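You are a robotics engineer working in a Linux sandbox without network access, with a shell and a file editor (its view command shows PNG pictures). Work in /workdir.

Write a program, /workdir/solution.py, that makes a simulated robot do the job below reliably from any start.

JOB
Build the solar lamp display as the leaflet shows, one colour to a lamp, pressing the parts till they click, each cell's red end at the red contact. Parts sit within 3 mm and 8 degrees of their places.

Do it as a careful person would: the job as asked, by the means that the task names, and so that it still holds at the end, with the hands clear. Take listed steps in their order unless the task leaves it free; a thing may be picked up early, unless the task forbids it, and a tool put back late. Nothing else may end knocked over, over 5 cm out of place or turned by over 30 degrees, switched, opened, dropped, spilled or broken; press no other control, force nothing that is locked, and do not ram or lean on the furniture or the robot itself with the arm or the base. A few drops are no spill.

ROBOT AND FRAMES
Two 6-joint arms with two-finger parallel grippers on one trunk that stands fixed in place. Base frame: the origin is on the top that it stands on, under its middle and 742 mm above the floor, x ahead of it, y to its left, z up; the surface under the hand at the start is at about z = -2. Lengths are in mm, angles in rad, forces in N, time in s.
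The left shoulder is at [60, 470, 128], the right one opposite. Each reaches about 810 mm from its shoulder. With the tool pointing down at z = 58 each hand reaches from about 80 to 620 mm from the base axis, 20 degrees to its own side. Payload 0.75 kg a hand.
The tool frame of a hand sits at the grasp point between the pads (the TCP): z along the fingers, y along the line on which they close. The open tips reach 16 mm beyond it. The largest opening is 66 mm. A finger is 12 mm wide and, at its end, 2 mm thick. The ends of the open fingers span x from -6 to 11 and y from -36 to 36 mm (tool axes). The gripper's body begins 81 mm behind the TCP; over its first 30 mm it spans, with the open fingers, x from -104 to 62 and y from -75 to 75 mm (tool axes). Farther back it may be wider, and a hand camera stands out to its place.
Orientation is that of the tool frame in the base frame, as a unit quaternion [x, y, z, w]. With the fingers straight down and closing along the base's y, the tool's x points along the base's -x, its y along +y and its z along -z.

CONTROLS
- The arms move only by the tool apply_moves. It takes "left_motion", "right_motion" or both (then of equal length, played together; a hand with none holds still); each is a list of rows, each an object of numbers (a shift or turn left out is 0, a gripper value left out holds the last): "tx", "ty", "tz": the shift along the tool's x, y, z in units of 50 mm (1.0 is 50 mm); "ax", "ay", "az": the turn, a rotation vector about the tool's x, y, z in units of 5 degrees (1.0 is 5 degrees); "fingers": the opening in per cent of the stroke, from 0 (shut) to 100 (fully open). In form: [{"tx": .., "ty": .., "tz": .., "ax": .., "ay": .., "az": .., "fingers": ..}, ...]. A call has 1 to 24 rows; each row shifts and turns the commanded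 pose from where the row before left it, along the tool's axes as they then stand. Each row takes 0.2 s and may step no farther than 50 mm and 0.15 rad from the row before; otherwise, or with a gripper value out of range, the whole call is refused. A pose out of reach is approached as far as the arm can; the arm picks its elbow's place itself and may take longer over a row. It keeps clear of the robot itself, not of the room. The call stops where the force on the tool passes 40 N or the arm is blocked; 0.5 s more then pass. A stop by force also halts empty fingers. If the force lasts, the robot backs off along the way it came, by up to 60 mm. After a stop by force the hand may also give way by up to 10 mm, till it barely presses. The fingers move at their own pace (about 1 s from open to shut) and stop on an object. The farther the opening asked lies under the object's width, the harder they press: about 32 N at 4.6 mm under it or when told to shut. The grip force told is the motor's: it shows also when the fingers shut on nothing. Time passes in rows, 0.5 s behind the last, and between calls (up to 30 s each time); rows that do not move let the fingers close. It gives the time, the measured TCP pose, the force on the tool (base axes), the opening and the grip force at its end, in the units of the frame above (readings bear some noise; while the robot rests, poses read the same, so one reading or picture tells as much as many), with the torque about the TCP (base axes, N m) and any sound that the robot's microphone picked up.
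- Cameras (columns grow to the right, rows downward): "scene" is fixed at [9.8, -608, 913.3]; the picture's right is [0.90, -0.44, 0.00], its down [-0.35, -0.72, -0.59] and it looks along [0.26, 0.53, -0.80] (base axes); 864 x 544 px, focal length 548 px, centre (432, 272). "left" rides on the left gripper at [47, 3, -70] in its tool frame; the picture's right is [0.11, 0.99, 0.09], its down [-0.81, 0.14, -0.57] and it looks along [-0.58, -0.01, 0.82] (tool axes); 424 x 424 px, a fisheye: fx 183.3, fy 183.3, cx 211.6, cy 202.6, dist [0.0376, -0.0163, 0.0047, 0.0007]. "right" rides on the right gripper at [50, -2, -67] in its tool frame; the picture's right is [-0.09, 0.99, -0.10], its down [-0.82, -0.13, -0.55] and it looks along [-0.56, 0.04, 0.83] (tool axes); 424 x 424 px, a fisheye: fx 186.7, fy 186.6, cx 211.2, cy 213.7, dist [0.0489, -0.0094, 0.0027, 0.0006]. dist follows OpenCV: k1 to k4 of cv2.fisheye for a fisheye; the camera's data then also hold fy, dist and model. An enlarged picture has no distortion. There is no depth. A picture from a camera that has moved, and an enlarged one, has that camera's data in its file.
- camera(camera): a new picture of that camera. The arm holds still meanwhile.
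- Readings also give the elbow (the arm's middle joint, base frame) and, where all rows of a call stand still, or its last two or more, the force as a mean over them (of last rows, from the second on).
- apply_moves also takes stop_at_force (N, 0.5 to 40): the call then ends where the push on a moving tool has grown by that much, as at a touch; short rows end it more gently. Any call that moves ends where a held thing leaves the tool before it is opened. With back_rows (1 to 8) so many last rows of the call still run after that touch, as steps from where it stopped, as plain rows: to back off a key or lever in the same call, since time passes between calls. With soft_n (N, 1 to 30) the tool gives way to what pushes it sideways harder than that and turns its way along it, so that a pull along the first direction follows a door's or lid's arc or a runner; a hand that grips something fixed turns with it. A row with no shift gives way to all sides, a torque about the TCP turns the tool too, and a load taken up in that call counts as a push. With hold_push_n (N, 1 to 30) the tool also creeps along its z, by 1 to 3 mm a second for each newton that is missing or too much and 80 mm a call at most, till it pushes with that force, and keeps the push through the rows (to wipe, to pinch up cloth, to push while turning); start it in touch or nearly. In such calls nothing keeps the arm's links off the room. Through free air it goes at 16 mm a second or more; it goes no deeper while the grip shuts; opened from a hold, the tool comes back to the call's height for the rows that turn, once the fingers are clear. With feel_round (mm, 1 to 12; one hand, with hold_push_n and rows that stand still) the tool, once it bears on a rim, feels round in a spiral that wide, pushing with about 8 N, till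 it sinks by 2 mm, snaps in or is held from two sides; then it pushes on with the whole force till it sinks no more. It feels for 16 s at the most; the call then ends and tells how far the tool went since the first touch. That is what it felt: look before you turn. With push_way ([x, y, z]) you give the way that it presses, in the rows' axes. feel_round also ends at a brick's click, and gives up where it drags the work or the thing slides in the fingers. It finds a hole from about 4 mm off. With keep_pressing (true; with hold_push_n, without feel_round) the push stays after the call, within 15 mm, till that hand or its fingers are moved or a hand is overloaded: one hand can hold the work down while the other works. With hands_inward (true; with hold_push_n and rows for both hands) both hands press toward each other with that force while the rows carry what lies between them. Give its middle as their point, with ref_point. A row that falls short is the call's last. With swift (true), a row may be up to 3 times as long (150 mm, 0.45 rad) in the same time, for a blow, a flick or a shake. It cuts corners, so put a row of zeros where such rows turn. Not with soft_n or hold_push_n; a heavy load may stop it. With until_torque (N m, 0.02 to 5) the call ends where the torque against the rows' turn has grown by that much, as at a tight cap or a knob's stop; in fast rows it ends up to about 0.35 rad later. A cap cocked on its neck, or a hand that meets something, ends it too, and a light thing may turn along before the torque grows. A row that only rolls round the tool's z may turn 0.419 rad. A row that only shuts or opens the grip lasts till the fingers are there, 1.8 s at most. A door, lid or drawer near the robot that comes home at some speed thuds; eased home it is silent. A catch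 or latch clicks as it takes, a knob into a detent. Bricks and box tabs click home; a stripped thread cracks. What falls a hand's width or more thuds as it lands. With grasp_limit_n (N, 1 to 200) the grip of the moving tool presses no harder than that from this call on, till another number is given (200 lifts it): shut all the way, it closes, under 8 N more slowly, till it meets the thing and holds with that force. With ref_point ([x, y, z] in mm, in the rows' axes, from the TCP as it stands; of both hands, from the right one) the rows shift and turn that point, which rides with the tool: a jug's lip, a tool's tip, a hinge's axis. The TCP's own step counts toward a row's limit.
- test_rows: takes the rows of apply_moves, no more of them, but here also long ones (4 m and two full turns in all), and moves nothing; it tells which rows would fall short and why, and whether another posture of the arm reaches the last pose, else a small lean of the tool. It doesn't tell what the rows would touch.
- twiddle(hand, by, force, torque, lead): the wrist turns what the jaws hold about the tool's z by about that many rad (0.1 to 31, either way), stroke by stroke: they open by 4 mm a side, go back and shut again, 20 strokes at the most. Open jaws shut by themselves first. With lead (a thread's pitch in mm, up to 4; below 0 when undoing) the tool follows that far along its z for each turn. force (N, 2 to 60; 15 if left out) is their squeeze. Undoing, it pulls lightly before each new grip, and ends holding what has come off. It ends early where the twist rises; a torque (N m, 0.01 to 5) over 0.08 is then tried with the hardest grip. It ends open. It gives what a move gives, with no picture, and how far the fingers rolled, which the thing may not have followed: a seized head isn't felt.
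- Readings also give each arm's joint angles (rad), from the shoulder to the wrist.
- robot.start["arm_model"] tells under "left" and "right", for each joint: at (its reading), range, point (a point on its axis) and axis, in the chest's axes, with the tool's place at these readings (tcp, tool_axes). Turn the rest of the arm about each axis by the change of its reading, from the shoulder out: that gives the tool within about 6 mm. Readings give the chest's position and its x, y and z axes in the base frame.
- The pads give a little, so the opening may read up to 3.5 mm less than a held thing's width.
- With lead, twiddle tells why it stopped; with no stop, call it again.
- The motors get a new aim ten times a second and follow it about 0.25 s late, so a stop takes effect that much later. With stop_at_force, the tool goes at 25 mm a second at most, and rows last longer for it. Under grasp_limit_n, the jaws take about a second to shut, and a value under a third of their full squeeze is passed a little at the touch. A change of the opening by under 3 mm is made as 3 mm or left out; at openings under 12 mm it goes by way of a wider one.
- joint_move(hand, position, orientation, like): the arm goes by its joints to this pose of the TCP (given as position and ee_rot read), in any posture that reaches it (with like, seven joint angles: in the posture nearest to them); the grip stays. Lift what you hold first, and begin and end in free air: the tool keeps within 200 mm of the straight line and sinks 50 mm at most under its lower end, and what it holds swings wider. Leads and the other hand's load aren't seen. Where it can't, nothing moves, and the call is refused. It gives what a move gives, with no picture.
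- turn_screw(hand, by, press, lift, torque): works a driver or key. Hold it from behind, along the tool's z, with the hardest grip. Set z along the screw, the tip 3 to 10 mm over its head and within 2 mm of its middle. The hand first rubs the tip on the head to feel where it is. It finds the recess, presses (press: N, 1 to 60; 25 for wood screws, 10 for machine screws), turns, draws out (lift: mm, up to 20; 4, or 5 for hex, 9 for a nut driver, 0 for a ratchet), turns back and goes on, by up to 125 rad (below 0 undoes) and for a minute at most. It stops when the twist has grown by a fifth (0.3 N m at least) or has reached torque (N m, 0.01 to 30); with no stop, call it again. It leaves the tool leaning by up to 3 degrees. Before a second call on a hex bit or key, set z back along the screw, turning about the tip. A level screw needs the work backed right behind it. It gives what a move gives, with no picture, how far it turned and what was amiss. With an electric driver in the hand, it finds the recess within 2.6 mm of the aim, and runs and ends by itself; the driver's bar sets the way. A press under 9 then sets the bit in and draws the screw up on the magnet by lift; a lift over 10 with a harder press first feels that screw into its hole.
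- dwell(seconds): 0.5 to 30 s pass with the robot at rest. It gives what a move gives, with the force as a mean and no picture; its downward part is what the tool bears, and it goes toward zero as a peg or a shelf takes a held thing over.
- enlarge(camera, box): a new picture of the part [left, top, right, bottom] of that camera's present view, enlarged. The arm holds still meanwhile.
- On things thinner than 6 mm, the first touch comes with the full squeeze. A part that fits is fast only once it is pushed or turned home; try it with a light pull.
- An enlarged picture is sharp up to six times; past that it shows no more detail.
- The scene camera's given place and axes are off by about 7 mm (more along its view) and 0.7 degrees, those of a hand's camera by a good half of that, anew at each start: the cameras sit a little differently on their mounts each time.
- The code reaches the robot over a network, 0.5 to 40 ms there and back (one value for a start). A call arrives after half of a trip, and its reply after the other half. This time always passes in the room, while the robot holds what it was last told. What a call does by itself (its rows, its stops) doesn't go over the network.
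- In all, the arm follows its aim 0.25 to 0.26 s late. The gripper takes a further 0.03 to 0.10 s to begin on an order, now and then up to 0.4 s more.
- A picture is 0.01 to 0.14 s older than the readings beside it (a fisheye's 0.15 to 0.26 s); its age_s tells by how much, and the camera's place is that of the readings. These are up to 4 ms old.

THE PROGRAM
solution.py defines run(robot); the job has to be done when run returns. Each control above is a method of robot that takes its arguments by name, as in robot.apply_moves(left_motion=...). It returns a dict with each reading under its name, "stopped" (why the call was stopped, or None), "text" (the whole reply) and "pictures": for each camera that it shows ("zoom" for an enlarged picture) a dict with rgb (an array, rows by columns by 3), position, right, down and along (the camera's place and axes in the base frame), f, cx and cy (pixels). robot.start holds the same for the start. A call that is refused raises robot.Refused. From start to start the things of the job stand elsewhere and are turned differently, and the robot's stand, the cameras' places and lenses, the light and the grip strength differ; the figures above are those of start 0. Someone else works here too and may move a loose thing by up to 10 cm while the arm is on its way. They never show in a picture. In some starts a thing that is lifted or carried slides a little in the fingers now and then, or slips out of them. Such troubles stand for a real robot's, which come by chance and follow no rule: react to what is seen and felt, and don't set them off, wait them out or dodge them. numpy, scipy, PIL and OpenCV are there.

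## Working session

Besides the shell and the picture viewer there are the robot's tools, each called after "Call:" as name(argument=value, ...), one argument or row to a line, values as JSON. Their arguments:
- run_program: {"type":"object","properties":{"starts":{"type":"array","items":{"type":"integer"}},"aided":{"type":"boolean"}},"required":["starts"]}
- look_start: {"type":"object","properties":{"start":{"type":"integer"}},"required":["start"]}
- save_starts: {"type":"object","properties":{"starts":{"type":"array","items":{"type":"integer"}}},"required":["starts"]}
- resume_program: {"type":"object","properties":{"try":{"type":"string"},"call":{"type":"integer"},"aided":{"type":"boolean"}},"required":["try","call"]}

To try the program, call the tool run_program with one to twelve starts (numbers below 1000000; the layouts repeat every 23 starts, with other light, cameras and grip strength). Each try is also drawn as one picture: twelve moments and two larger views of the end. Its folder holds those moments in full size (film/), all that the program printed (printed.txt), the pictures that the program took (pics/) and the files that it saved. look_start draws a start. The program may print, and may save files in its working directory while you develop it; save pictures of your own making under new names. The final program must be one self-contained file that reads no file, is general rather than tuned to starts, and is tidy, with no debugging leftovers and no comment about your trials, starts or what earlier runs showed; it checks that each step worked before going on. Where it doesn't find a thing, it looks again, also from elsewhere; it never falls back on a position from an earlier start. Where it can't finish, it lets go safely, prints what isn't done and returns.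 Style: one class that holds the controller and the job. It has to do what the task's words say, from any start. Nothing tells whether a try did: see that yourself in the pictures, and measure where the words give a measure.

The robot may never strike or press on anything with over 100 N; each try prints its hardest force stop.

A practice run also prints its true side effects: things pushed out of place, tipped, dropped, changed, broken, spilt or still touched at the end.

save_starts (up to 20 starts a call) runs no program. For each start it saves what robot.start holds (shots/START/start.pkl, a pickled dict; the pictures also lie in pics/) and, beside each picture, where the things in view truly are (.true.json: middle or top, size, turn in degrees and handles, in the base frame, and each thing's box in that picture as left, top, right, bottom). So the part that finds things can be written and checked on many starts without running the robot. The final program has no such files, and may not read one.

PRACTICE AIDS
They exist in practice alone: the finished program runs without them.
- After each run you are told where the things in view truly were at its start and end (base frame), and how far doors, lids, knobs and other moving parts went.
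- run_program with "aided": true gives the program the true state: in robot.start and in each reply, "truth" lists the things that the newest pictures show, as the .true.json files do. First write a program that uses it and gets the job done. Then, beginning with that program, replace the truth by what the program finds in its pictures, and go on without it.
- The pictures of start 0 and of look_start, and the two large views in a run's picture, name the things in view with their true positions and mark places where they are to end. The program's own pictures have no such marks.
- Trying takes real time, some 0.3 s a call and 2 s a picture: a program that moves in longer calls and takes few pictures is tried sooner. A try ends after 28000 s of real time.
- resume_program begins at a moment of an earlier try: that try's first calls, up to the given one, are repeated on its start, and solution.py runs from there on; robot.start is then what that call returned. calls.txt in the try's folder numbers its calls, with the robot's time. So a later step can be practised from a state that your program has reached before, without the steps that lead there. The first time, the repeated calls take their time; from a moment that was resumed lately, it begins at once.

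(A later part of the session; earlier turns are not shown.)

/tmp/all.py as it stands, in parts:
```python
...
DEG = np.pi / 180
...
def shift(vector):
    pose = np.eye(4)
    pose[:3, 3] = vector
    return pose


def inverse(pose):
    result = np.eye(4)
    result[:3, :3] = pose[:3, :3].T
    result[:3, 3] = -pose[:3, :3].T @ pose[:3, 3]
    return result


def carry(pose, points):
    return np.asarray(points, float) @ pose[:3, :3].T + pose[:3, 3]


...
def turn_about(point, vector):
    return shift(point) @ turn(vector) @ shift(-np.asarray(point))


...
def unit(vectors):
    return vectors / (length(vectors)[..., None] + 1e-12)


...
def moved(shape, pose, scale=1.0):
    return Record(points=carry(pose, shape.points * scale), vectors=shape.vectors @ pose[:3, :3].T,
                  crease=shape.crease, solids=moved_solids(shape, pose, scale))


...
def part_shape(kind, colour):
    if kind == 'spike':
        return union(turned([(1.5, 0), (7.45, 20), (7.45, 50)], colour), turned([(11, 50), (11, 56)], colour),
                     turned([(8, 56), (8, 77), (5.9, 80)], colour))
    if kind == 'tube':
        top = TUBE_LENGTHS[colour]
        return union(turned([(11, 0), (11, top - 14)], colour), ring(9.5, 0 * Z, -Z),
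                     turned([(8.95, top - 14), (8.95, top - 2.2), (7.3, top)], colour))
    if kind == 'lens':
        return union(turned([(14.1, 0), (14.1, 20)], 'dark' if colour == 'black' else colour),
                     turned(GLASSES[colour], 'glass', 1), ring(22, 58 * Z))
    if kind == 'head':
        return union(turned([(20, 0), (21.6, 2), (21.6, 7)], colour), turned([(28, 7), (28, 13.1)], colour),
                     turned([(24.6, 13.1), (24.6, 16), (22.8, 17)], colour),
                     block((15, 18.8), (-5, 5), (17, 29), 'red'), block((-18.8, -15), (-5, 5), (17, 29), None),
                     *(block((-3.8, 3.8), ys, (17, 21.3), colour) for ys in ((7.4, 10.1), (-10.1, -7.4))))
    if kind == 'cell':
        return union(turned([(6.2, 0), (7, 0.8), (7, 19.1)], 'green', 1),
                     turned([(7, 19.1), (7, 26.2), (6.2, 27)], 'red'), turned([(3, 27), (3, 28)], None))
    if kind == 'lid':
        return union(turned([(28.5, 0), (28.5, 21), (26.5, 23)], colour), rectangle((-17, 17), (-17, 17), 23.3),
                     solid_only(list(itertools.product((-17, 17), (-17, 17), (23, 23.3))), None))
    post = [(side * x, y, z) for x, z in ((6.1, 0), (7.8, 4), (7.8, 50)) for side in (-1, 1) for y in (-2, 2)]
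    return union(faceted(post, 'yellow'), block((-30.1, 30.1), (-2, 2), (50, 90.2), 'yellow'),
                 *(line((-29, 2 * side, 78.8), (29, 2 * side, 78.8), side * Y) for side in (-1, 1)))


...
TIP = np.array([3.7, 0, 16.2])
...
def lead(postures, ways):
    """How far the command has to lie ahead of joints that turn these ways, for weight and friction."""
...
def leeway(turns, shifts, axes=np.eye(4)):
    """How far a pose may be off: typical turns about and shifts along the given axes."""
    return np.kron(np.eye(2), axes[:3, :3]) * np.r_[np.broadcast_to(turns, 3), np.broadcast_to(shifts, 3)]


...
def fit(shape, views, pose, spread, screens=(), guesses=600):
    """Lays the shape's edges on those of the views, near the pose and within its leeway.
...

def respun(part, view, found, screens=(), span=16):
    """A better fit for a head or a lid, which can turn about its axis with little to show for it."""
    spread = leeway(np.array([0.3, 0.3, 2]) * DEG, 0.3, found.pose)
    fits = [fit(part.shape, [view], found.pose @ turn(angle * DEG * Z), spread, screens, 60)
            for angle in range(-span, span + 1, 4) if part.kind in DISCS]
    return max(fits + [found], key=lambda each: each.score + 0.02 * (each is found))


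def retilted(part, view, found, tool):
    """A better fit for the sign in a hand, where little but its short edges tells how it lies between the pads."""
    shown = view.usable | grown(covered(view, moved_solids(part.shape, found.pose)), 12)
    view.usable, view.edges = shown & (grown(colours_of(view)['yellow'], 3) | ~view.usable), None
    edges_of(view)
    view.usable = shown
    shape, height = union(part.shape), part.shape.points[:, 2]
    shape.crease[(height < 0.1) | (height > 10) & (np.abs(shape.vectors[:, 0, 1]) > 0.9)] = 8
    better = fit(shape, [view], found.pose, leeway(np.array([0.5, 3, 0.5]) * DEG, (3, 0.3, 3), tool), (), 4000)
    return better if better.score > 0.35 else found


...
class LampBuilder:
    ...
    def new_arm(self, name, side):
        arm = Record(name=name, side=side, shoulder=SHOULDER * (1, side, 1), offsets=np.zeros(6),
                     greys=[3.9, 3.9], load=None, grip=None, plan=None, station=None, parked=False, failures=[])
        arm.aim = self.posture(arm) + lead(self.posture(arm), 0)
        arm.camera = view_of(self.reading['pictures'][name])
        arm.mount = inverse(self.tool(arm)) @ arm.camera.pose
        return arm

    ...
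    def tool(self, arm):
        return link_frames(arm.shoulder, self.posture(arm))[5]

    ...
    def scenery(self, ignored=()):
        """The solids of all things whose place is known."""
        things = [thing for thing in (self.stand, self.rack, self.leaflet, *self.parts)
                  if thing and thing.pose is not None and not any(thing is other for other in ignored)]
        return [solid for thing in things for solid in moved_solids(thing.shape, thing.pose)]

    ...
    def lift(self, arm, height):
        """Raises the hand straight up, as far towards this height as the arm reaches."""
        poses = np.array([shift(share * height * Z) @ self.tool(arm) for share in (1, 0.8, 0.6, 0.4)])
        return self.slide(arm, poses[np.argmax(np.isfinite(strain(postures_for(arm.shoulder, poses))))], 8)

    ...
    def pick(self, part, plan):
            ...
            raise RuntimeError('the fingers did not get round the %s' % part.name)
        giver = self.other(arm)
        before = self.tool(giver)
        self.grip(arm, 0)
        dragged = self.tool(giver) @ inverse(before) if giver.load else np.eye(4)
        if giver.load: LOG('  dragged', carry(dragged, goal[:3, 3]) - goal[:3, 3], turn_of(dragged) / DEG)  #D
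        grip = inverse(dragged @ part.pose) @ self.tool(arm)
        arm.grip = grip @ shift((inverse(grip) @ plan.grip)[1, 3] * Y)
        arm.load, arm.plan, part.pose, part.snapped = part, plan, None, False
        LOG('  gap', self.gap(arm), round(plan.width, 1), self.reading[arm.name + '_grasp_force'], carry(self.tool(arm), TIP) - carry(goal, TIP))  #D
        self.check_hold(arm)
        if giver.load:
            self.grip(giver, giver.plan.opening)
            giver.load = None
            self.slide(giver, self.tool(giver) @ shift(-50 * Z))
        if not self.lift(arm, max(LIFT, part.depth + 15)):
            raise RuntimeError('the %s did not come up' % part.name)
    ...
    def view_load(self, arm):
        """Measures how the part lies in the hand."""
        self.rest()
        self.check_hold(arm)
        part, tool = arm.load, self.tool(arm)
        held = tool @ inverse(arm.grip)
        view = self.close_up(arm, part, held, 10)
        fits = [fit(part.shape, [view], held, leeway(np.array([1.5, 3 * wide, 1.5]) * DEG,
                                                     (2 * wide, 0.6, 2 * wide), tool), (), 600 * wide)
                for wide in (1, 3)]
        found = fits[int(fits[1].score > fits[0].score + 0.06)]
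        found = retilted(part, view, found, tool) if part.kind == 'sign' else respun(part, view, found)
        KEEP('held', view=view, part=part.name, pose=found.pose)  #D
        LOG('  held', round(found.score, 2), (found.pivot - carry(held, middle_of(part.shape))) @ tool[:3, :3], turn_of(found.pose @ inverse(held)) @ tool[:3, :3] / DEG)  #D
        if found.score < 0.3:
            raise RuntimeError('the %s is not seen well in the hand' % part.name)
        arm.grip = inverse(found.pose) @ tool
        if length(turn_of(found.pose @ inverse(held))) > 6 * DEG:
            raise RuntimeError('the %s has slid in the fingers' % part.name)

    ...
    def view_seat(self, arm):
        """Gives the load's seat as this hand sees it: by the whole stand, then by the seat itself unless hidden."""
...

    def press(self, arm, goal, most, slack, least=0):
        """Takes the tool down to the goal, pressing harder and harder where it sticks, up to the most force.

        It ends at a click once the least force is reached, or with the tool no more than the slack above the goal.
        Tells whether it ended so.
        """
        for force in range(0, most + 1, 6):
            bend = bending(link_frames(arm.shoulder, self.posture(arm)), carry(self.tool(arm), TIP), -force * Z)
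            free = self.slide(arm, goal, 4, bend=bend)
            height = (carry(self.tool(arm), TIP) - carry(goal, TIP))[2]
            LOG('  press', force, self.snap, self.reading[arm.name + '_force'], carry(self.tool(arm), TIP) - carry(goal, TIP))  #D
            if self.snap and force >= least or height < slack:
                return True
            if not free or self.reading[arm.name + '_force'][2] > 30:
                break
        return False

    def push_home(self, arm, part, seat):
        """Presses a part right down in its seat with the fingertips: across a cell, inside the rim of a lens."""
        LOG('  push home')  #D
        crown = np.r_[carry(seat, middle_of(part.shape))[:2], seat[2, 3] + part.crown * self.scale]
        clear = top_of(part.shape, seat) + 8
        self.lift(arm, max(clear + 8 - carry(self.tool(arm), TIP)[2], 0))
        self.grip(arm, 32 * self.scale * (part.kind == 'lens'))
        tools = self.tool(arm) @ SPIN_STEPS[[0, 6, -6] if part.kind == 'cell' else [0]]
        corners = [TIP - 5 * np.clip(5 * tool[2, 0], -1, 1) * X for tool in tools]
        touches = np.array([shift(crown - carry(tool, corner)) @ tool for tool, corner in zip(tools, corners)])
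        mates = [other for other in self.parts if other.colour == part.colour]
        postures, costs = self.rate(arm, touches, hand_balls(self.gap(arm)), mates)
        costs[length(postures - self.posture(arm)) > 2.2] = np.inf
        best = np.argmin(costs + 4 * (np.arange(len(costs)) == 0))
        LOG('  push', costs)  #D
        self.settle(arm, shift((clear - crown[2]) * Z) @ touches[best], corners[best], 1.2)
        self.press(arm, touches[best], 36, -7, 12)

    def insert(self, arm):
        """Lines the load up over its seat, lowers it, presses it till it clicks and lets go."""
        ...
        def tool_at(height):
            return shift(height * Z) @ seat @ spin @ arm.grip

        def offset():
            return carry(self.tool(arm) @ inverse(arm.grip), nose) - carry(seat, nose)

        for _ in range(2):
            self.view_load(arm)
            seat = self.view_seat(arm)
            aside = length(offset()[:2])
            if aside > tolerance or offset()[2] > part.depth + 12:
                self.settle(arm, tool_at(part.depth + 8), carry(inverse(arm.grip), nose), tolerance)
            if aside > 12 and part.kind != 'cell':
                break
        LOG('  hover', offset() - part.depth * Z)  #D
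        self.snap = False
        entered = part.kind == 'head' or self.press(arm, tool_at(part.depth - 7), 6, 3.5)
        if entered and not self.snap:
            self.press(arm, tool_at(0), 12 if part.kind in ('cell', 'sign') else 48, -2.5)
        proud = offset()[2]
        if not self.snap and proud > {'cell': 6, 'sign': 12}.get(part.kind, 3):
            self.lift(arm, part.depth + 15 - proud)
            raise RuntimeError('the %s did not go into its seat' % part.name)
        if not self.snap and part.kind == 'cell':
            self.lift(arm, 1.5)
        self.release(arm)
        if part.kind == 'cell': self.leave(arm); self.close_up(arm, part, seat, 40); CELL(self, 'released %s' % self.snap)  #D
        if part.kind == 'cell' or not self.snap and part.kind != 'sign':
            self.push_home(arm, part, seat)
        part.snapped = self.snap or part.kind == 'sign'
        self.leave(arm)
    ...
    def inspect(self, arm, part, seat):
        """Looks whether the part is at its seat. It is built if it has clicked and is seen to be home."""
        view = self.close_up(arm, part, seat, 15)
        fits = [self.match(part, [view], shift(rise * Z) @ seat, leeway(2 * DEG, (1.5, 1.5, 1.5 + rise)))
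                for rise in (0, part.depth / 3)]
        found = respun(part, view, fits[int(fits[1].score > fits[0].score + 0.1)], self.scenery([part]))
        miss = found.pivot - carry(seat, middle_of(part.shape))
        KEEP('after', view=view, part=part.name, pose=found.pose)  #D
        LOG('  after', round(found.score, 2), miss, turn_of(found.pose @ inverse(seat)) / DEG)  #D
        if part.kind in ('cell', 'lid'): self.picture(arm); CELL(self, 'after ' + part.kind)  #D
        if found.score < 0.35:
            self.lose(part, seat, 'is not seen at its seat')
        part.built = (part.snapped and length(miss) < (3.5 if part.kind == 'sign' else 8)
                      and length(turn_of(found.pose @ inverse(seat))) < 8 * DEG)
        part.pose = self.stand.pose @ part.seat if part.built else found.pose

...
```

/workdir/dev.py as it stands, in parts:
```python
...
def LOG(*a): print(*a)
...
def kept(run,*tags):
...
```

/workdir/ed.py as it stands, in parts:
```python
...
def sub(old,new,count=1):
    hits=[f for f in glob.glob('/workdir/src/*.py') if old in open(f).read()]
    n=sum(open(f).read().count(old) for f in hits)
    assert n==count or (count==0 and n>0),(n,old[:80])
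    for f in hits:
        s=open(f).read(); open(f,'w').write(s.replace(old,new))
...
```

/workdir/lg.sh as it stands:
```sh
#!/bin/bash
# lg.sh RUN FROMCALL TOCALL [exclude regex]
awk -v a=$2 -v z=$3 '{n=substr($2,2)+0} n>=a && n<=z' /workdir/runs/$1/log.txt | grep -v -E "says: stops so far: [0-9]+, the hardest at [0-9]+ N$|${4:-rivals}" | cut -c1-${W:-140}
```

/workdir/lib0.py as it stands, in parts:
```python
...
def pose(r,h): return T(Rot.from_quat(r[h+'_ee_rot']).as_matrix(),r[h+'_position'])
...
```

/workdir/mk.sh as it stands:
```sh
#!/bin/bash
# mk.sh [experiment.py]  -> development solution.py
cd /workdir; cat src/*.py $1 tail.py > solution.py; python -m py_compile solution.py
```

View /workdir/v/vw.png

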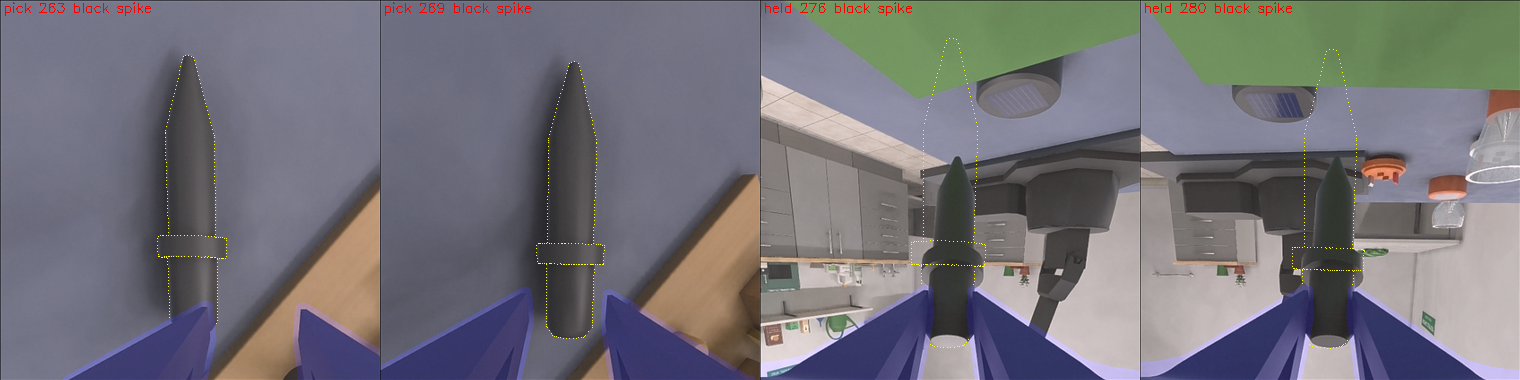

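```bash
cd /workdir && export OPENBLAS_NUM_THREADS=1; cat ed.py; cp -r src bak/src_050; cat > /tmp/e.py <<'E'
import sys; sys.path.insert(0,'/workdir')
from ed import *
sub("((6.1, 0), (7.8, 4), (7.8, 50))","((6, 0), (8, 4), (8, 50))")
sub(" 15.6,"," 16,",3)
sub("""    better = fit(shape, [view], found.pose, leeway(np.array([0.5, 3, 0.5]) * DEG, (3, 0.3, 3), tool), (), 4000)
    return better if better.score > 0.35 else found""",
"""    better = fit(shape, [view], found.pose, leeway(np.array([0.5, 3, 0.5]) * DEG, (3, 0.3, 3), tool), (), 4000)
    return better if better.score > 0.31 else found""")
sub("""        fits = [fit(part.shape, [view], held, leeway(np.array([1.5, 3 * wide, 1.5]) * DEG,
                                                     (2 * wide, 0.6, 2 * wide), tool), (), 600 * wide)
                for wide in (1, 3)]
        found = fits[int(fits[1].score > fits[0].score + 0.06)]
""","""
        def fitted(wide, swing=0):
            spread = leeway(np.array([1.5, 3 * wide, 1.5]) * DEG, (2 * wide, 0.6, 2 * wide), tool)
            swung = turn_about(carry(tool, TIP), swing * DEG * tool[:3, 1]) @ held
            return fit(part.shape, [view], swung, spread, (), 600 * wide)

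        found = preferred(fitted(1), [fitted(3)], 0.06)
        found = preferred(found, [fitted(2, swing) for swing in range(-45, 46, 15) if found.score < 0.5], 0.2)
""")
sub("""        found = respun(part, view, fits[int(fits[1].score > fits[0].score + 0.1)], self.scenery([part]))""",
"""        found = respun(part, view, preferred(fits[0], fits[1:], 0.1), self.scenery([part]))""")
sub("""    return max(fits + [found], key=lambda each: each.score + 0.02 * (each is found))""","""    return preferred(found, fits, 0.02)""")
sub("""def respun(part""",'''def preferred(found, others, lead):
    """This fit, unless one of the others scores higher by the lead."""
    return max([found, *others], key=lambda each: each.score + lead * (each is found))


def respun(part'''.replace('lead','margin'))
sub("""        arm.load, arm.plan, part.pose, part.snapped = part, plan, None, False""","""        arm.load, arm.plan, arm.touches, part.pose, part.snapped = part, plan, [], None, False""")
sub("""load=None, grip=None, plan=None, station=None, parked=False, failures=[])""","""load=None, grip=None, plan=None, station=None, parked=False,
                     failures=[], touches=[])""")
sub("""    def press(self, arm""",'''    def aim_off(self, arm):
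        """How far beside its slot to aim the sign after misses. If it touched too soon, it is farther than it looks."""
        sight, misses = unit((self.tool(arm) @ (inverse(arm.grip) - arm.mount))[:3, 3]), len(arm.touches)
        farther = np.clip(np.median(arm.touches or [0]) / max(-sight[2], 0.2), -3, 3)
        return misses // 2 * (-1) ** misses * self.stand.pose[:3, 1] - farther * sight * (1, 1, 0)

    def press(self, arm''')
sub("""            seat = self.view_seat(arm)
""","""            seat = self.view_seat(arm)
            aim = shift(self.aim_off(arm)) @ seat
""")
sub("shift(height * Z) @ seat @ spin @ arm.grip","shift(height * Z) @ aim @ spin @ arm.grip")
sub("inverse(arm.grip), nose) - carry(seat, nose)","inverse(arm.grip), nose) - carry(aim, nose)")
sub("""            self.lift(arm, part.depth + 15 - proud)
""","""            arm.touches += [proud - part.depth] * (part.kind == 'sign')
            self.lift(arm, part.depth + 15 - proud)
""")
sub("""LOG('  hover', offset() - part.depth * Z)""","""LOG('  hover', offset() - part.depth * Z, *([self.aim_off(arm)] if arm.touches else []))""")
sub("36, -7, 12)","36, -7, 24)")
E
python /tmp/e.py; cat > /tmp/s4.py <<'E'
import sys; sys.path.insert(0,'/workdir')
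from dev import *
run='050_start14'; S=kept(run,'state')[0].state; s=S['scale']
for k in kept(run,'held'):
    if 270<k.call<302:
        sh=moved(part_shape('spike','black'),np.eye(4),s); tool=k.view.pose@inverse(S['arms'][0].mount); held=k.pose
        def fitted(wide, swing=0):
            spread = leeway(np.array([1.5, 3 * wide, 1.5]) * DEG, (2 * wide, 0.6, 2 * wide), tool)
            swung = turn_about(carry(tool, TIP), swing * DEG * tool[:3, 1]) @ held
            return fit(sh, [k.view], swung, spread, (), 600 * wide)
        print(k.call,[round(float(fitted(2,w).score),2) for w in range(-45,46,15)])
E
python /tmp/s4.py
```

```text
import glob
def sub(old,new,count=1):
    hits=[f for f in glob.glob('/workdir/src/*.py') if old in open(f).read()]
    n=sum(open(f).read().count(old) for f in hits)
    assert n==count or (count==0 and n>0),(n,old[:80])
    for f in hits:
        s=open(f).read(); open(f,'w').write(s.replace(old,new))
def redef(name,new):
    "replace a whole def (function or method)"
    import re
    for f in glob.glob('/workdir/src/*.py'):
        s=open(f).read(); m=re.search(r'^( {0,4})def %s\('%name,s,re.M)
        if m and (len(m.group(1))==len(new)-len(new.lstrip(' ')) or not new):
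            ind=len(m.group(1)); e=re.search(r'\n\n+(?= {0,%d}\S)|\n*\Z'%ind,s[m.end():])
            open(f,'w').write(s[:m.start()]+new.rstrip('\n')+s[m.end()+(e.start() if new else e.end()):]); return
    raise KeyError(name)
276 [0.65, 0.65, 0.17, 0.24, 0.21, 0.2, 0.25]
280 [0.64, 0.65, 0.18, 0.22, 0.2, 0.14, 0.18]
284 [0.62, 0.65, 0.22, 0.21, 0.16, 0.16, 0.17]
288 [0.66, 0.66, 0.18, 0.19, 0.15, 0.13, 0.18]
292 [0.67, 0.66, 0.21, 0.23, 0.23, 0.21, 0.24]
296 [0.64, 0.63, 0.23, 0.18, 0.16, 0.14, 0.23]
300 [0.63, 0.66, 0.17, 0.21, 0.17, 0.18, 0.26]
```

```bash
cd /workdir && python - <<'E'
from ed import *
sub("range(-45, 46, 15) if found","range(-60, 61, 15) if found")
E
./mk.sh; rm -f runs/049*/keep*.pkl runs/0[23]*/keep*.pkl runs/04[0-3]*/keep*.pkl; df -h . | tail -1
```

```text
/dev/vda        252G  4.2G   77G   6% /
```

Call:
run_program(
  starts=[37,14,38,40,56,34],
  aided=true,
)

```text
start 37: the program ran to its end; ended at 1595 s after 1082 calls; force stops 0; side effects: none; picture: runs/051_start37/film.png
truly, at the start (base frame, mm): lamp display stand middle [306.0, -47.0, 24.0], turned -7.0 degrees; price sign middle [401.0, 202.0, 50.0], turned 12.0 degrees; black lamp spike middle [534.0, 239.0, 3.0], turned -122.0 degrees; black lamp tube middle [439.0, 256.0, 56.0], turned -49.0 degrees; black lamp lens middle [418.0, -169.0, 24.0], turned 22.0 degrees; black lamp head middle [437.0, -458.0, 9.0], turned 32.0 degrees; rechargeable cell middle [326.0, 385.0, 9.0], turned 77.0 degrees; black lamp lid middle [108.0, -188.0, 5.0], turned -3.0 degrees; white lamp spike middle [221.0, 132.0, 3.0], turned -179.0 degrees; white lamp tube middle [276.0, 262.0, 12.0], turned -131.0 degrees; white lamp lens middle [324.0, -595.0, 24.0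], turned -163.0 degrees; white lamp head middle [318.0, -331.0, 9.0], turned -171.0 degrees; rechargeable cell middle [337.0, 252.0, 9.0], turned 68.0 degrees; white lamp lid middle [523.0, -490.0, 5.0], turned -112.0 degrees; orange lamp spike middle [338.0, 188.0, 12.0], turned 165.0 degrees; orange lamp tube middle [607.0, 142.0, 5.0], turned 82.0 degrees
truly, at the end (base frame, mm): lamp display stand middle [306.0, -47.0, 24.0], turned -7.0 degrees; price sign middle [451.0, -63.0, 72.0], turned -6.0 degrees; black lamp tube middle [172.0, -31.0, 117.0], turned -41.0 degrees; black lamp lens middle [172.0, -31.0, 187.0], turned 25.0 degrees; black lamp head middle [172.0, -31.0, 227.0], turned -6.0 degrees; rechargeable cell middle [365.0, -54.0, 198.0], turned -7.0 degrees; black lamp lid middle [172.0, -31.0, 238.0], turned 173.0 degrees; white lamp tube middle [268.0, -42.0, 107.0], turned 53.0 degrees; white lamp lens middle [268.0, -42.0, 168.0], turned -113.0 degrees; white lamp head middle [268.0, -42.0, 207.0], turned -7.0 degrees; rechargeable cell middle [172.0, -31.0, 237.0], turned -6.0 degrees; white lamp lid middle [268.0, -42.0, 218.0], turned 173.0 degrees; orange lamp spike middle [365.0, -54.0, 45.0], turned 61.0 degrees; orange lamp tube middle [365.0, -54.0, 97.0], turned 80.0 degrees; orange lamp lens middle [365.0, -54.0, 148.0], turned -170.0 degrees; orange lamp head middle [365.0, -54.0, 188.0], turned -7.0 degrees
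Trying again: the fingers did not get round the orange spike.
Trying again: the fingers did not get round the orange tube.
Trying again: the white head is not where it was.
The display is built.

start 14: the program ran to its end; ended at 1558 s after 1062 calls; force stops 0; side effects: none; picture: runs/051_start14/film.png
truly, at the start (base frame, mm): lamp display stand middle [306.0, -47.0, 24.0], turned -7.0 degrees; price sign middle [401.0, 202.0, 50.0], turned 12.0 degrees; black lamp spike middle [534.0, 239.0, 3.0], turned -122.0 degrees; black lamp tube middle [439.0, 256.0, 56.0], turned -49.0 degrees; black lamp lens middle [418.0, -169.0, 24.0], turned 22.0 degrees; black lamp head middle [437.0, -458.0, 9.0], turned 32.0 degrees; rechargeable cell middle [326.0, 385.0, 9.0], turned 77.0 degrees; black lamp lid middle [108.0, -188.0, 5.0], turned -3.0 degrees; white lamp spike middle [221.0, 132.0, 3.0], turned -179.0 degrees; white lamp tube middle [276.0, 262.0, 12.0], turned -131.0 degrees; white lamp lens middle [324.0, -595.0, 24.0], turned -163.0 degrees; white lamp head middle [318.0, -331.0, 9.0], turned -171.0 degrees; rechargeable cell middle [337.0, 252.0, 9.0], turned 68.0 degrees; white lamp lid middle [523.0, -490.0, 5.0], turned -112.0 degrees; orange lamp spike middle [338.0, 188.0, 12.0], turned 165.0 degrees; orange lamp tube middle [607.0, 142.0, 5.0], turned 82.0 degrees
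truly, at the end (base frame, mm): lamp display stand middle [306.0, -47.0, 24.0], turned -7.0 degrees; price sign middle [451.0, -63.0, 72.0], turned -7.0 degrees; black lamp tube middle [172.0, -31.0, 117.0], turned -37.0 degrees; black lamp lens middle [172.0, -31.0, 187.0], turned 37.0 degrees; black lamp head middle [172.0, -31.0, 227.0], turned -7.0 degrees; rechargeable cell middle [365.0, -54.0, 198.0], turned -9.0 degrees; black lamp lid middle [172.0, -31.0, 238.0], turned 173.0 degrees; white lamp tube middle [268.0, -42.0, 107.0], turned 52.0 degrees; white lamp lens middle [268.0, -42.0, 168.0], turned -140.0 degrees; white lamp head middle [268.0, -42.0, 207.0], turned -7.0 degrees; rechargeable cell middle [172.0, -31.0, 237.0], turned -7.0 degrees; white lamp lid middle [268.0, -42.0, 218.0], turned 173.0 degrees; orange lamp spike middle [365.0, -54.0, 45.0], turned 61.0 degrees; orange lamp tube middle [365.0, -54.0, 97.0], turned 83.0 degrees; orange lamp lens middle [365.0, -54.0, 148.0], turned 137.0 degrees; orange lamp head middle [365.0, -54.0, 188.0], turned -7.0 degrees
Trying again: the fingers did not get round the orange spike.
Trying again: the fingers did not get round the orange tube.
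Trying again: the fingers did not get round the orange tube.
Trying again: the white head is not where it was.
The display is built.

start 38: the program ran to its end; ended at 1515 s after 1022 calls; force stops 0; side effects: none; picture: runs/051_start38/film.png
truly, at the start (base frame, mm): lamp display stand middle [306.0, 144.0, 25.0], turned -84.0 degrees; price sign middle [347.0, 380.0, 50.0], turned 3.0 degrees; black lamp spike middle [195.0, 534.0, 5.0], turned -133.0 degrees; black lamp tube middle [384.0, 439.0, 55.0], turned -51.0 degrees; black lamp lens middle [375.0, -222.0, 25.0], turned 77.0 degrees; black lamp head middle [345.0, -107.0, 10.0], turned -94.0 degrees; rechargeable cell middle [111.0, 629.0, 2.0], turned -42.0 degrees; black lamp lid middle [190.0, -121.0, 7.0], turned -22.0 degrees; white lamp spike middle [162.0, 168.0, 5.0], turned -130.0 degrees; white lamp tube middle [39.0, 325.0, 7.0], turned 167.0 degrees; white lamp lens middle [450.0, 4.0, 25.0], turned 157.0 degrees; white lamp head middle [568.0, -245.0, 10.0], turned 110.0 degrees; rechargeable cell middle [187.0, 375.0, 2.0], turned 149.0 degrees; white lamp lid middle [162.0, 25.0, 7.0], turned 105.0 degrees; orange lamp spike middle [419.0, 612.0, 5.0], turned 69.0 degrees; orange lamp tube middle [421.0, 227.0, 7.0], turned -2.0 degrees
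truly, at the end (base frame, mm): lamp display stand middle [306.0, 144.0, 25.0], turned -84.0 degrees; price sign middle [320.0, 7.0, 70.0], turned 96.0 degrees; black lamp tube middle [292.0, 271.0, 113.0], turned -76.0 degrees; black lamp lens middle [292.0, 271.0, 179.0], turned -76.0 degrees; black lamp head middle [292.0, 271.0, 217.0], turned -84.0 degrees; black lamp lid middle [292.0, 271.0, 227.0], turned 96.0 degrees; white lamp tube middle [302.0, 179.0, 103.0], turned -135.0 degrees; white lamp lens middle [302.0, 179.0, 161.0], turned 165.0 degrees; white lamp head middle [302.0, 179.0, 198.0], turned -84.0 degrees; white lamp lid middle [302.0, 179.0, 209.0], turned 96.0 degrees; orange lamp spike middle [311.0, 88.0, 45.0], turned -9.0 degrees; orange lamp tube middle [311.0, 88.0, 94.0], turned -143.0 degrees; orange lamp lens middle [311.0, 88.0, 142.0], turned 5.0 degrees; orange lamp head middle [311.0, 88.0, 180.0], turned -84.0 degrees; orange lamp lid middle [311.0, 88.0, 190.0], turned -84.0 degrees; lamp parts rack middle [320.0, 473.0, 26.0], turned -87.0 degrees
Trying again: the orange head is not where it was.
The display is built.

start 40: the program ran to its end; ended at 1466 s after 1016 calls; force stops 0; side effects: none; picture: runs/051_start40/film.png
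truly, at the start (base frame, mm): lamp display stand middle [230.0, 123.0, 26.0], turned 151.0 degrees; price sign middle [325.0, 333.0, 50.0], turned 0.0 degrees; black lamp spike middle [460.0, 223.0, 7.0], turned 111.0 degrees; black lamp tube middle [353.0, 363.0, 55.0], turned -89.0 degrees; black lamp lens middle [149.0, -323.0, 26.0], turned 155.0 degrees; black lamp head middle [239.0, -318.0, 12.0], turned 114.0 degrees; rechargeable cell middle [382.0, 558.0, 4.0], turned 128.0 degrees; black lamp lid middle [409.0, -31.0, 9.0], turned 90.0 degrees; white lamp spike middle [261.0, 387.0, 15.0], turned -32.0 degrees; white lamp tube middle [244.0, 336.0, 16.0], turned 65.0 degrees; white lamp lens middle [172.0, -34.0, 26.0], turned -8.0 degrees; white lamp head middle [378.0, -136.0, 12.0], turned -35.0 degrees; rechargeable cell middle [242.0, 448.0, 12.0], turned 88.0 degrees; white lamp lid middle [429.0, -440.0, 9.0], turned -131.0 degrees; orange lamp spike middle [241.0, 527.0, 15.0], turned 39.0 degrees; orange lamp tube middle [428.0, 313.0, 8.0], turned -81.0 degrees
truly, at the end (base frame, mm): lamp display stand middle [230.0, 123.0, 26.0], turned 151.0 degrees; price sign middle [113.0, 187.0, 69.0], turned -29.0 degrees; black lamp tube middle [338.0, 65.0, 110.0], turned -89.0 degrees; black lamp lens middle [338.0, 65.0, 174.0], turned -63.0 degrees; black lamp head middle [338.0, 65.0, 210.0], turned 151.0 degrees; black lamp lid middle [338.0, 65.0, 220.0], turned -29.0 degrees; white lamp tube middle [260.0, 107.0, 101.0], turned 31.0 degrees; white lamp lens middle [260.0, 107.0, 156.0], turned 12.0 degrees; white lamp head middle [260.0, 107.0, 193.0], turned 151.0 degrees; white lamp lid middle [260.0, 107.0, 203.0], turned 151.0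 degrees; orange lamp spike middle [182.0, 149.0, 45.0], turned 26.0 degrees; orange lamp tube middle [182.0, 149.0, 92.0], turned 14.0 degrees; orange lamp lens middle [182.0, 149.0, 139.0], turned -132.0 degrees; orange lamp head middle [182.0, 149.0, 175.0], turned 152.0 degrees; orange lamp lid middle [182.0, 149.0, 185.0], turned 152.0 degrees; lamp parts rack middle [308.0, 424.0, 27.0], turned -92.0 degrees
Trying again: the black lens did not go into its seat.
Trying again: the orange cell is not where it was.
The display is built.

start 56: the program ran to its end; ended at 1632 s after 1108 calls; force stops 0; side effects: none; picture: runs/051_start56/film.png
truly, at the start (base frame, mm): lamp display stand middle [318.0, 67.0, 25.0], turned -89.0 degrees; price sign middle [382.0, 333.0, 47.0], turned -4.0 degrees; black lamp spike middle [295.0, 582.0, 7.0], turned -24.0 degrees; black lamp tube middle [423.0, 385.0, 52.0], turned -94.0 degrees; black lamp lens middle [599.0, -228.0, 25.0], turned -8.0 degrees; black lamp head middle [322.0, -415.0, 12.0], turned -143.0 degrees; rechargeable cell middle [373.0, 597.0, 5.0], turned -61.0 degrees; black lamp lid middle [277.0, -227.0, 9.0], turned -135.0 degrees; white lamp spike middle [483.0, 411.0, 9.0], turned 80.0 degrees; white lamp tube middle [563.0, 245.0, 8.0], turned -101.0 degrees; white lamp lens middle [481.0, -403.0, 25.0], turned 142.0 degrees; white lamp head middle [435.0, 139.0, 12.0], turned 80.0 degrees; rechargeable cell middle [410.0, 440.0, 12.0], turned 58.0 degrees; white lamp lid middle [97.0, -256.0, 9.0], turned 177.0 degrees; orange lamp spike middle [477.0, 264.0, 7.0], turned -35.0 degrees; orange lamp tube middle [201.0, 223.0, 8.0], turned 75.0 degrees
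truly, at the end (base frame, mm): lamp display stand middle [318.0, 67.0, 25.0], turned -89.0 degrees; price sign middle [320.0, -58.0, 66.0], turned -89.0 degrees; black lamp tube middle [316.0, 182.0, 104.0], turned -125.0 degrees; black lamp lens middle [316.0, 182.0, 164.0], turned 77.0 degrees; black lamp head middle [316.0, 182.0, 198.0], turned -89.0 degrees; black lamp lid middle [316.0, 182.0, 208.0], turned -89.0 degrees; white lamp tube middle [317.0, 99.0, 96.0], turned -157.0 degrees; white lamp lens middle [317.0, 99.0, 148.0], turned -59.0 degrees; white lamp head middle [317.0, 99.0, 181.0], turned -89.0 degrees; white lamp lid middle [317.0, 99.0, 191.0], turned -89.0 degrees; orange lamp spike middle [319.0, 16.0, 43.0], turned -171.0 degrees; orange lamp tube middle [319.0, 16.0, 87.0], turned 55.0 degrees; orange lamp lens middle [319.0, 16.0, 131.0], turned -59.0 degrees; orange lamp lid middle [319.0, 16.0, 174.0], turned 91.0 degrees; lamp parts rack middle [369.0, 424.0, 26.0], turned -95.0 degrees
Trying again: the white head is not where it was.
Trying again: the price sign is not where it was.
The display is built.

start 34: the program ran to its end; ended at 1524 s after 1037 calls; force stops 0; side effects: none; picture: runs/051_start34/film.png
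truly, at the start (base frame, mm): lamp display stand middle [305.0, -135.0, 22.0], turned -90.0 degrees; price sign middle [388.0, 137.0, 46.0], turned -6.0 degrees; black lamp spike middle [592.0, 118.0, 3.0], turned -177.0 degrees; black lamp tube middle [433.0, 187.0, 51.0], turned 0.0 degrees; black lamp lens middle [139.0, -618.0, 22.0], turned 154.0 degrees; black lamp head middle [280.0, -538.0, 8.0], turned 146.0 degrees; rechargeable cell middle [344.0, 380.0, 0.0], turned 116.0 degrees; black lamp lid middle [419.0, -177.0, 5.0], turned -175.0 degrees; white lamp spike middle [451.0, 402.0, 3.0], turned 114.0 degrees; white lamp tube middle [551.0, 192.0, 4.0], turned -24.0 degrees; white lamp lens middle [465.0, -595.0, 22.0], turned 81.0 degrees; white lamp head middle [206.0, -58.0, 8.0], turned 87.0 degrees; rechargeable cell middle [151.0, 329.0, 0.0], turned -166.0 degrees; white lamp lid middle [471.0, -262.0, 5.0], turned 38.0 degrees; orange lamp spike middle [535.0, 278.0, 3.0], turned 136.0 degrees; orange lamp tube middle [531.0, -122.0, 4.0], turned 8.0 degrees
truly, at the end (base frame, mm): lamp display stand middle [305.0, -135.0, 22.0], turned -90.0 degrees; price sign middle [304.0, -267.0, 65.0], turned -90.0 degrees; black lamp tube middle [306.0, -11.0, 106.0], turned -1.0 degrees; black lamp lens middle [306.0, -11.0, 171.0], turned -165.0 degrees; black lamp head middle [306.0, -11.0, 207.0], turned -90.0 degrees; rechargeable cell middle [305.0, -189.0, 181.0], turned -90.0 degrees; black lamp lid middle [306.0, -11.0, 217.0], turned 90.0 degrees; white lamp tube middle [305.0, -100.0, 97.0], turned -15.0 degrees; white lamp lens middle [305.0, -100.0, 153.0], turned -159.0 degrees; white lamp head middle [305.0, -100.0, 189.0],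 turned -91.0 degrees; rechargeable cell middle [305.0, -100.0, 198.0], turned -90.0 degrees; white lamp lid middle [305.0, -100.0, 199.0], turned -90.0 degrees; orange lamp spike middle [305.0, -189.0, 41.0], turned 149.0 degrees; orange lamp tube middle [305.0, -189.0, 88.0], turned -160.0 degrees; orange lamp lens middle [305.0, -189.0, 135.0], turned -101.0 degrees; orange lamp head middle [305.0, -189.0, 171.0], turned -90.0 degrees
Trying again: the orange tube is not where it was.
The display is built.
```

```bash
cd /workdir; grep -h -E "CELL after cell \[\(|TRUE .* cell" runs/051*/log.txt | cut -c1-150; grep -E "MOVED|TIGHT|STOP" runs/051*/log.txt | cut -c6-130 | awk '{k=$1 $4 $5 $6; if(c[k]++<2) print}' | head -50; grep -h -A7 "push \[" runs/051_start{38,40}/log.txt | grep -E "press|after " | grep -v CELL | cut -c1-100
```

```text
1049.6 #732   TRUE orange cell [-0.2  0.2  0.2] -2 5
1258.1 #884   CELL after cell [('bla', array([ 0. ,  0. , -0.2]))]
1258.1 #884   TRUE black cell [ 0.5 -0.4  0.2] 0 45
1094.4 #741   TRUE orange cell [-0.2  0.   1.6] 0 0
1164.5 #794   CELL after cell [('whi', array([ 0. ,  0. , -0.3]))]
1164.5 #794   TRUE white cell [-0.5  0.   0.9] 0 1
1234.5 #846   CELL after cell [('whi', array([ 0. ,  0. , -0.3]))]
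1055.5 #736   TRUE orange cell [-0.2  0.2  0.2] 0 27
1275.5 #894   CELL after cell [('bla', array([ 0. ,  0. , -0.2]))]
1275.5 #894   TRUE black cell [ 0.5 -0.4  0.2] 1 35
1132.1 #746   TRUE orange cell [-0.2 -0.9  0.3] 0 21
1200.6 #798   CELL after cell [('whi', array([0. , 0. , 0.3]))]
1200.6 #798   TRUE white cell [ 0.6 -0.3  0.8] 0 0
1266.1 #849   CELL after cell [('whi', array([0. , 0. , 0.3]))]
1038.3 #711   TRUE orange cell [0.5 0.5 0.2] 1 166
1141.0 #782   CELL after cell [('whi', array([ 0. ,  0. , -0.2]))]
1141.0 #782   TRUE white cell [ 0.4 -0.6  0.4] 0 0
1250.8 #856   CELL after cell [('whi', array([ 0. ,  0. , -0.2]))]
1184.0 #811   CELL after cell [('whi', array([0. , 0. , 0.2]))]
1184.0 #811   TRUE white cell [ 0.4 -0.4  0.5] 0 1
1294.0 #893   CELL after cell [('whi', array([0. , 0. , 0.2])), ('bla', array([0. , 0. , 0.2]))]
1294.0 #893   TRUE black cell [0.6 0.  0.9] 0 23
051_start14/log.txt: 528.5 #323    MOVED orange tube [607.0, 142.0, 5.0] [605.0, 142.0, 5.0] 90
051_start14/log.txt: 834.2 #569    MOVED white head [318.0, -331.0, 9.0] [273.0, -361.0, 9.0] 0
051_start14/log.txt: 835.2 #570    MOVED white head [273.0, -361.0, 9.0] [236.0, -386.0, 9.0] 0
051_start14/log.txt:1127.6 #789    MOVED white lens [268.0, -42.0, 168.0] [268.0, -40.0, 168.0] 1
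051_start14/log.txt:1127.6 #789    MOVED white head [268.0, -42.0, 207.0] [267.0, -39.0, 207.0] 1
051_start14/log.txt:1128.9 #790    MOVED white lens [268.0, -40.0, 168.0] [268.0, -42.0, 168.0] 0
051_start14/log.txt:1128.9 #790    MOVED white head [267.0, -39.0, 207.0] [268.0, -42.0, 207.0] 0
051_start14/log.txt:1501.0 #1030    MOVED price sign [160.0, -223.0, 183.0] [163.0, -223.0, 183.0] 0
051_start34/log.txt: 472.8 #297    MOVED orange tube [531.0, -122.0, 4.0] [580.0, -58.0, 4.0] 90
051_start34/log.txt: 520.4 #324    MOVED orange tube [580.0, -58.0, 4.0] [583.0, -58.0, 4.0] 90
051_start37/log.txt: 827.8 #570    MOVED white head [318.0, -331.0, 9.0] [345.0, -381.0, 9.0] 0
051_start37/log.txt: 829.4 #571    MOVED white head [345.0, -381.0, 9.0] [356.0, -403.0, 9.0] 0
051_start37/log.txt: 909.0 #631    MOVED black head [437.0, -458.0, 9.0] [435.0, -457.0, 9.0] 0
051_start37/log.txt:1250.4 #874    MOVED black tube [172.0, -31.0, 117.0] [172.0, -29.0, 117.0] 1
051_start37/log.txt:1250.4 #874    MOVED black lens [172.0, -31.0, 187.0] [172.0, -28.0, 187.0] 1
051_start37/log.txt:1250.4 #874    MOVED black head [172.0, -31.0, 227.0] [171.0, -27.0, 227.0] 1
051_start37/log.txt:1251.6 #875    MOVED black tube [172.0, -29.0, 117.0] [172.0, -31.0, 117.0] 0
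051_start37/log.txt:1251.6 #875    MOVED black lens [172.0, -28.0, 187.0] [172.0, -31.0, 187.0] 0
051_start37/log.txt:1251.6 #875    MOVED black head [171.0, -27.0, 227.0] [172.0, -31.0, 227.0] 0
051_start37/log.txt:1472.2 #1030    MOVED price sign [401.0, 202.0, 50.0] [400.0, 210.0, 50.0] 0
051_start37/log.txt:1530.2 #1045    MOVED price sign [163.0, -219.0, 183.0] [165.0, -219.0, 182.0] 0
051_start38/log.txt: 480.1 #306    MOVED white tube [39.0, 325.0, 7.0] [37.0, 322.0, 7.0] 90
051_start38/log.txt: 700.5 #463    MOVED black lens [375.0, -222.0, 25.0] [373.0, -222.0, 25.0] 1
051_start40/log.txt: 384.2 #216    MOVED white spike [245.0, -139.0, 7.0] [243.0, -139.0, 7.0] 83
051_start56/log.txt: 548.2 #348    MOVED white tube [563.0, 245.0, 8.0] [561.0, 246.0, 8.0] 90
051_start56/log.txt: 849.8 #579    MOVED white head [435.0, 139.0, 12.0] [472.0, 183.0, 12.0] 0
051_start56/log.txt: 850.8 #580    MOVED white head [472.0, 183.0, 12.0] [496.0, 212.0, 12.0] 0
1122.8 #736   press 0 True [4.1, -6.6, 5.4] [ 0.4 -1.1  0.6]
1123.7 #737   press 6 True [-0.8, 2.0, 3.1] [-0.4  0.   0.6]
1124.7 #738   press 12 True [-2.8, 2.0, 8.3] [-0.2 -0.4 -1. ]
1125.7 #739   press 18 True [0.8, -3.5, 9.9] [-0.4  0.6 -0.9]
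1126.6 #740   press 24 True [4.5, -6.5, 21.3] [ 0.   0.3 -1. ]
1132.1 #745   after 0.63 [-0.8  0.2 -0.5] [-0.  -0.1 -0.5]
1191.3 #788   press 0 False [2.2, -0.2, 9.9] [ 1.4 -0.9  4.1]
1192.5 #789   press 6 False [2.5, -2.5, 12.2] [0.9 0.6 1.5]
1193.4 #790   press 12 True [-1.8, 0.7, 12.4] [-0.3  0.8 -0. ]
1194.3 #791   press 18 True [2.9, -3.2, 16.1] [-0.2  1.  -0.6]
1195.3 #792   press 24 True [3.2, -3.7, 21.6] [ 0.   0.9 -0.7]
1200.6 #797   after 0.65 [-0.5 -0.1 -0.6] [-0.2 -0.  -0.2]
1256.7 #839   press 0 True [6.2, -3.0, 5.4] [-0.8  0.3  0.5]
1257.7 #840   press 6 True [-4.5, 1.8, 3.1] [-0.7 -0.1 -0.3]
1258.6 #841   press 12 True [-4.2, 2.3, 8.5] [-0.7  0.1 -0.4]
1259.6 #842   press 18 True [-1.0, -0.2, 14.9] [-0.4  0.4 -0.4]
1260.5 #843   press 24 True [-2.1, 1.1, 17.6] [-0.2  0.2 -0.4]
1266.1 #848   after 0.72 [-0.7  0.5  0.5] [-0.1 -0.2 -0. ]
1029.2 #701   press 0 False [1.4, -7.2, 5.6] [ 0.1 -0.2  1. ]
1030.1 #702   press 6 False [-0.1, -0.7, 6.9] [-0.3  0.2  1. ]
1031.1 #703   press 12 True [1.4, 0.5, 10.6] [ 0.  -0.  -0.7]
1032.0 #704   press 18 True [1.3, -2.8, 12.9] [ 0.2 -0.  -1.1]
1032.9 #705   press 24 True [-0.8, 2.1, 14.1] [-0.3  1.  -1.1]
1038.3 #710   after 0.77 [-0.3  0.5  0.3] [-0.1 -0.3  0.2]
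1131.6 #772   press 0 True [2.9, -5.5, 3.6] [-0.1 -0.8  0.3]
1132.6 #773   press 6 True [-1.2, 1.2, 2.3] [-1.  -0.1 -1.4]
1133.5 #774   press 12 True [-0.9, 0.5, 4.0] [-1.  -0.  -1.5]
1134.4 #775   press 18 True [-0.7, 0.5, 9.8] [-0.6  0.7 -1.7]
1135.4 #776   press 24 True [0.4, 0.8, 14.1] [-0.5  0.2 -1.8]
1141.0 #781   after 0.81 [-0.5  0.7  0. ] [-0.4 -0.7  0.3]
1241.1 #846   press 0 True [7.0, -12.5, 5.6] [0.  0.2 0.5]
1242.0 #847   press 6 True [-0.4, 1.5, 4.5] [ 0.2  1.3 -0.3]
1243.0 #848   press 12 True [-3.6, 6.5, 5.1] [ 0.1  1.4 -0.9]
1243.9 #849   press 18 True [1.5, -0.5, 12.5] [ 0.3  0.2 -1.4]
1244.8 #850   press 24 True [-0.8, 3.2, 16.8] [-0.3  0.9 -1.5]
1250.8 #855   after 0.71 [-0.5  1.1  0. ] [-0.4 -0.6 -0.1]
```

```bash
cd /workdir && W=130 ./lg.sh 051_start14 148 175; W=130 ./lg.sh 051_start37 148 175; W=130 ./lg.sh 051_start14 275 330; grep -B12 -A12 "TROUBLE the black lens" runs/051_start40/log.txt | cut -c1-130
```

```text
 287.7 #154 STATE surveyed
 287.7 #154 orange spike cost 1.2 left lean -65 open 33 
 305.3 #160   see 0.79 0.77 [336.9 188.8  11.8] [-0.6 -0.6 -0.8] [-0.7 -0.1  0.1]
 309.4 #164   see 0.78 0.76 [336.5 188.7  11.7] [-0.4 -0.2 -0.2] [-0.1 -0.   0.1]
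 311.4 #165   down [-0.9 -1.3  5. ]
 314.5 #167 TROUBLE the fingers did not get round the orange spike
 314.5 #167 orange spike cost 1.8 left lean -65 open 33 
 318.1 #171   see 0.78 0.76 [336.8 188.6  12. ] [ 0.1 -0.2  0.1] [-0.   0.1  0. ]
 322.3 #175   see 0.78 0.76 [336.6 188.4  11.7] [-0.  -0.1 -0.3] [-0.1 -0.1 -0.3]
 276.1 #153 STATE surveyed
 276.1 #153 orange spike cost 0.8 left lean -65 open 33 
 292.8 #159   see 0.73 0.71 [337.  188.6  11.2] [-0.4 -0.7 -1.6] [-0.4 -0.1 -0.2]
 297.0 #163   see 0.72 0.7 [336.8 188.7  11. ] [-0.3  0.1 -0.1] [0.1 0.  0.1]
 298.9 #164   down [-1. -1.  5.]
 301.9 #166 TROUBLE the fingers did not get round the orange spike
 301.9 #166 orange spike cost 1.9 left lean -65 open 33 
 306.9 #170   see 0.72 0.7 [337.  188.3  11. ] [ 0.  -0.3 -0. ] [-0.1 -0.   0. ]
 311.1 #174   see 0.72 0.71 [336.6 188.1  11.2] [-0.3 -0.2  0.1] [-0.1 -0.  -0.1]
 312.9 #175   down [0.2 0.  0.9]
 455.7 #278   after 0.81 [-0.5 -0.7  0. ] [-0.   0.1 -0.1]
 455.7 #278   TRUE black spike [ 0.5 -0.4 -0. ] 4 0
 455.7 #278 STATE black spike
 455.7 #278 orange tube cost 9.3 left lean -95 open 40 
 467.7 #282   flipped 0.48 0.78
 467.7 #282   see 0.79 0.78 [605.5 142.3   3.8] [ 0.   0.4 -0.8] [0.2 0.3 0. ]
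 482.9 #293   flipped 0.43 0.75
 482.9 #293   see 0.76 0.75 [605.2 142.2   3.4] [-0.3 -0.  -0.4] [-0.1 -0.  -0. ]
 485.0 #294   down [ 1.9 -2.4  5.4]
 488.1 #296 TROUBLE the fingers did not get round the orange tube
 488.1 #296 orange tube cost 11.4 left lean -95 open 40 
 495.7 #300   flipped 0.45 0.77
 495.7 #300   see 0.78 0.77 [605.4 142.2   3.7] [0.  0.1 0.5] [ 0.1  0.  -0. ]
 504.3 #307   flipped 0.44 0.75
 504.3 #307   see 0.76 0.75 [605.3 142.1   3.6] [-0.1 -0.1 -0.1] [0.  0.  0.1]
 506.4 #308   down [ 0.6 -1.7  4.9]
 509.4 #310 TROUBLE the fingers did not get round the orange tube
 509.4 #310 orange tube cost 13.3 left lean -95 open 40 
 517.7 #314   flipped 0.46 0.77
 517.7 #314   see 0.78 0.77 [605.6 142.4   3.8] [0.2 0.2 0.2] [0.1 0.2 0. ]
 523.4 #319   flipped 0.44 0.75
 523.4 #319   see 0.77 0.75 [605.4 142.1   3.5] [-0.1 -0.3 -0.4] [-0.1 -0.  -0. ]
 525.5 #320   down [ 0.4 -2.3  3.3]
 528.5 #323    MOVED orange tube [607.0, 142.0, 5.0] [605.0, 142.0, 5.0] 90
 528.5 #323   gap 22.1 23.7 33.0 [-1.2  0.4 -3.2]
 538.8 #328   held 0.8 [-0.2 -0.1  0. ] [ 0.  -0.2 -0.1]
 538.8 #330   seat 0.84 0.87 120 [-0.8  0.5  0.2] [0.4 0.1 0.1] [-0.   0.7  0. ]
 736.4 #481 black lens cost 0.2 right lean -35 open 65 
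 751.5 #488   see 0.7 0.29 [ 147.8 -324.5   27.5] [-3.5  4.7 -1. ] [-0.   0.8  0.1]
 755.5 #492   see 0.66 0.56 [ 148.  -323.6   27.2] [ 0.3  0.8 -0.4] [ 0.3 -0.1 -0. ]
 757.2 #493   down [0.  0.4 0.9]
 758.9 #494   gap 47.3 48.6 28.8 [0.  0.6 0.1]
 768.3 #498   held 0.56 [ 0.9 -0.2 -0.5] [ 0.4 -0.3 -0.3]
 768.3 #500   seat 0.64 0.71 232 [ 1.1 -2.   1.5] [0.2 0.1 0.2] [ 0.2 -0.3 -0.1]
 778.5 #508   held 0.57 [-0.  0. -0.] [-0. -0. -0.]
 778.5 #510   seat 0.64 0.74 174 [ 0.9 -1.9  1.6] [0.2 0.1 0.1] [ 0.4 -0.2 -0.4]
 778.5 #510   hover [ 0.3 -1.   9.2]
 780.7 #511   press 0 False [4.5, 8.4, 9.2] [2.5 0.8 7.7]
 781.8 #512   press 6 False [1.0, 0.8, 12.8] [2.1 0.5 7.4]
 783.0 #513 TROUBLE the black lens did not go into its seat
 789.4 #517   held 0.5 [ 0.5 -0.1 -0.4] [ 0.2  2.2 -0.1]
 789.4 #519   seat 0.63 0.71 225 [ 1.3 -1.9  1.2] [ 0.2 -0.1  0.1] [ 0.3 -0.3 -0. ]
 793.9 #523   held 0.54 [ 0.1  0.  -0.1] [ 0.  0. -0.]
 793.9 #525   seat 0.63 0.73 174 [ 1.5 -2.   1.4] [0.  0.1 0.2] [ 0.2 -0.4 -0.2]
 793.9 #525   hover [0.6 0.5 8. ]
 796.0 #526   press 0 False [2.9, 4.4, 2.4] [-1.   0.1  0.9]
 797.1 #527   press 0 False [-1.1, -0.1, 4.3] [-0.3  0.6  1.7]
 798.0 #528   press 6 False [3.8, 6.4, 10.0] [-0.2  0.2  1.5]
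 798.9 #529   press 12 False [-3.2, -4.7, 10.2] [ 0.2 -0.1  1. ]
 799.9 #530   press 18 True [-4.1, -5.9, 14.7] [-0.5 -0.9  0.4]
 806.5 #537   after 0.61 [-0.2 -0.7  0.9] [ 0.2 -0.2 -0.2]
 806.5 #537   TRUE black lens [ 0.3 -1.6 -0. ] 146 0
```

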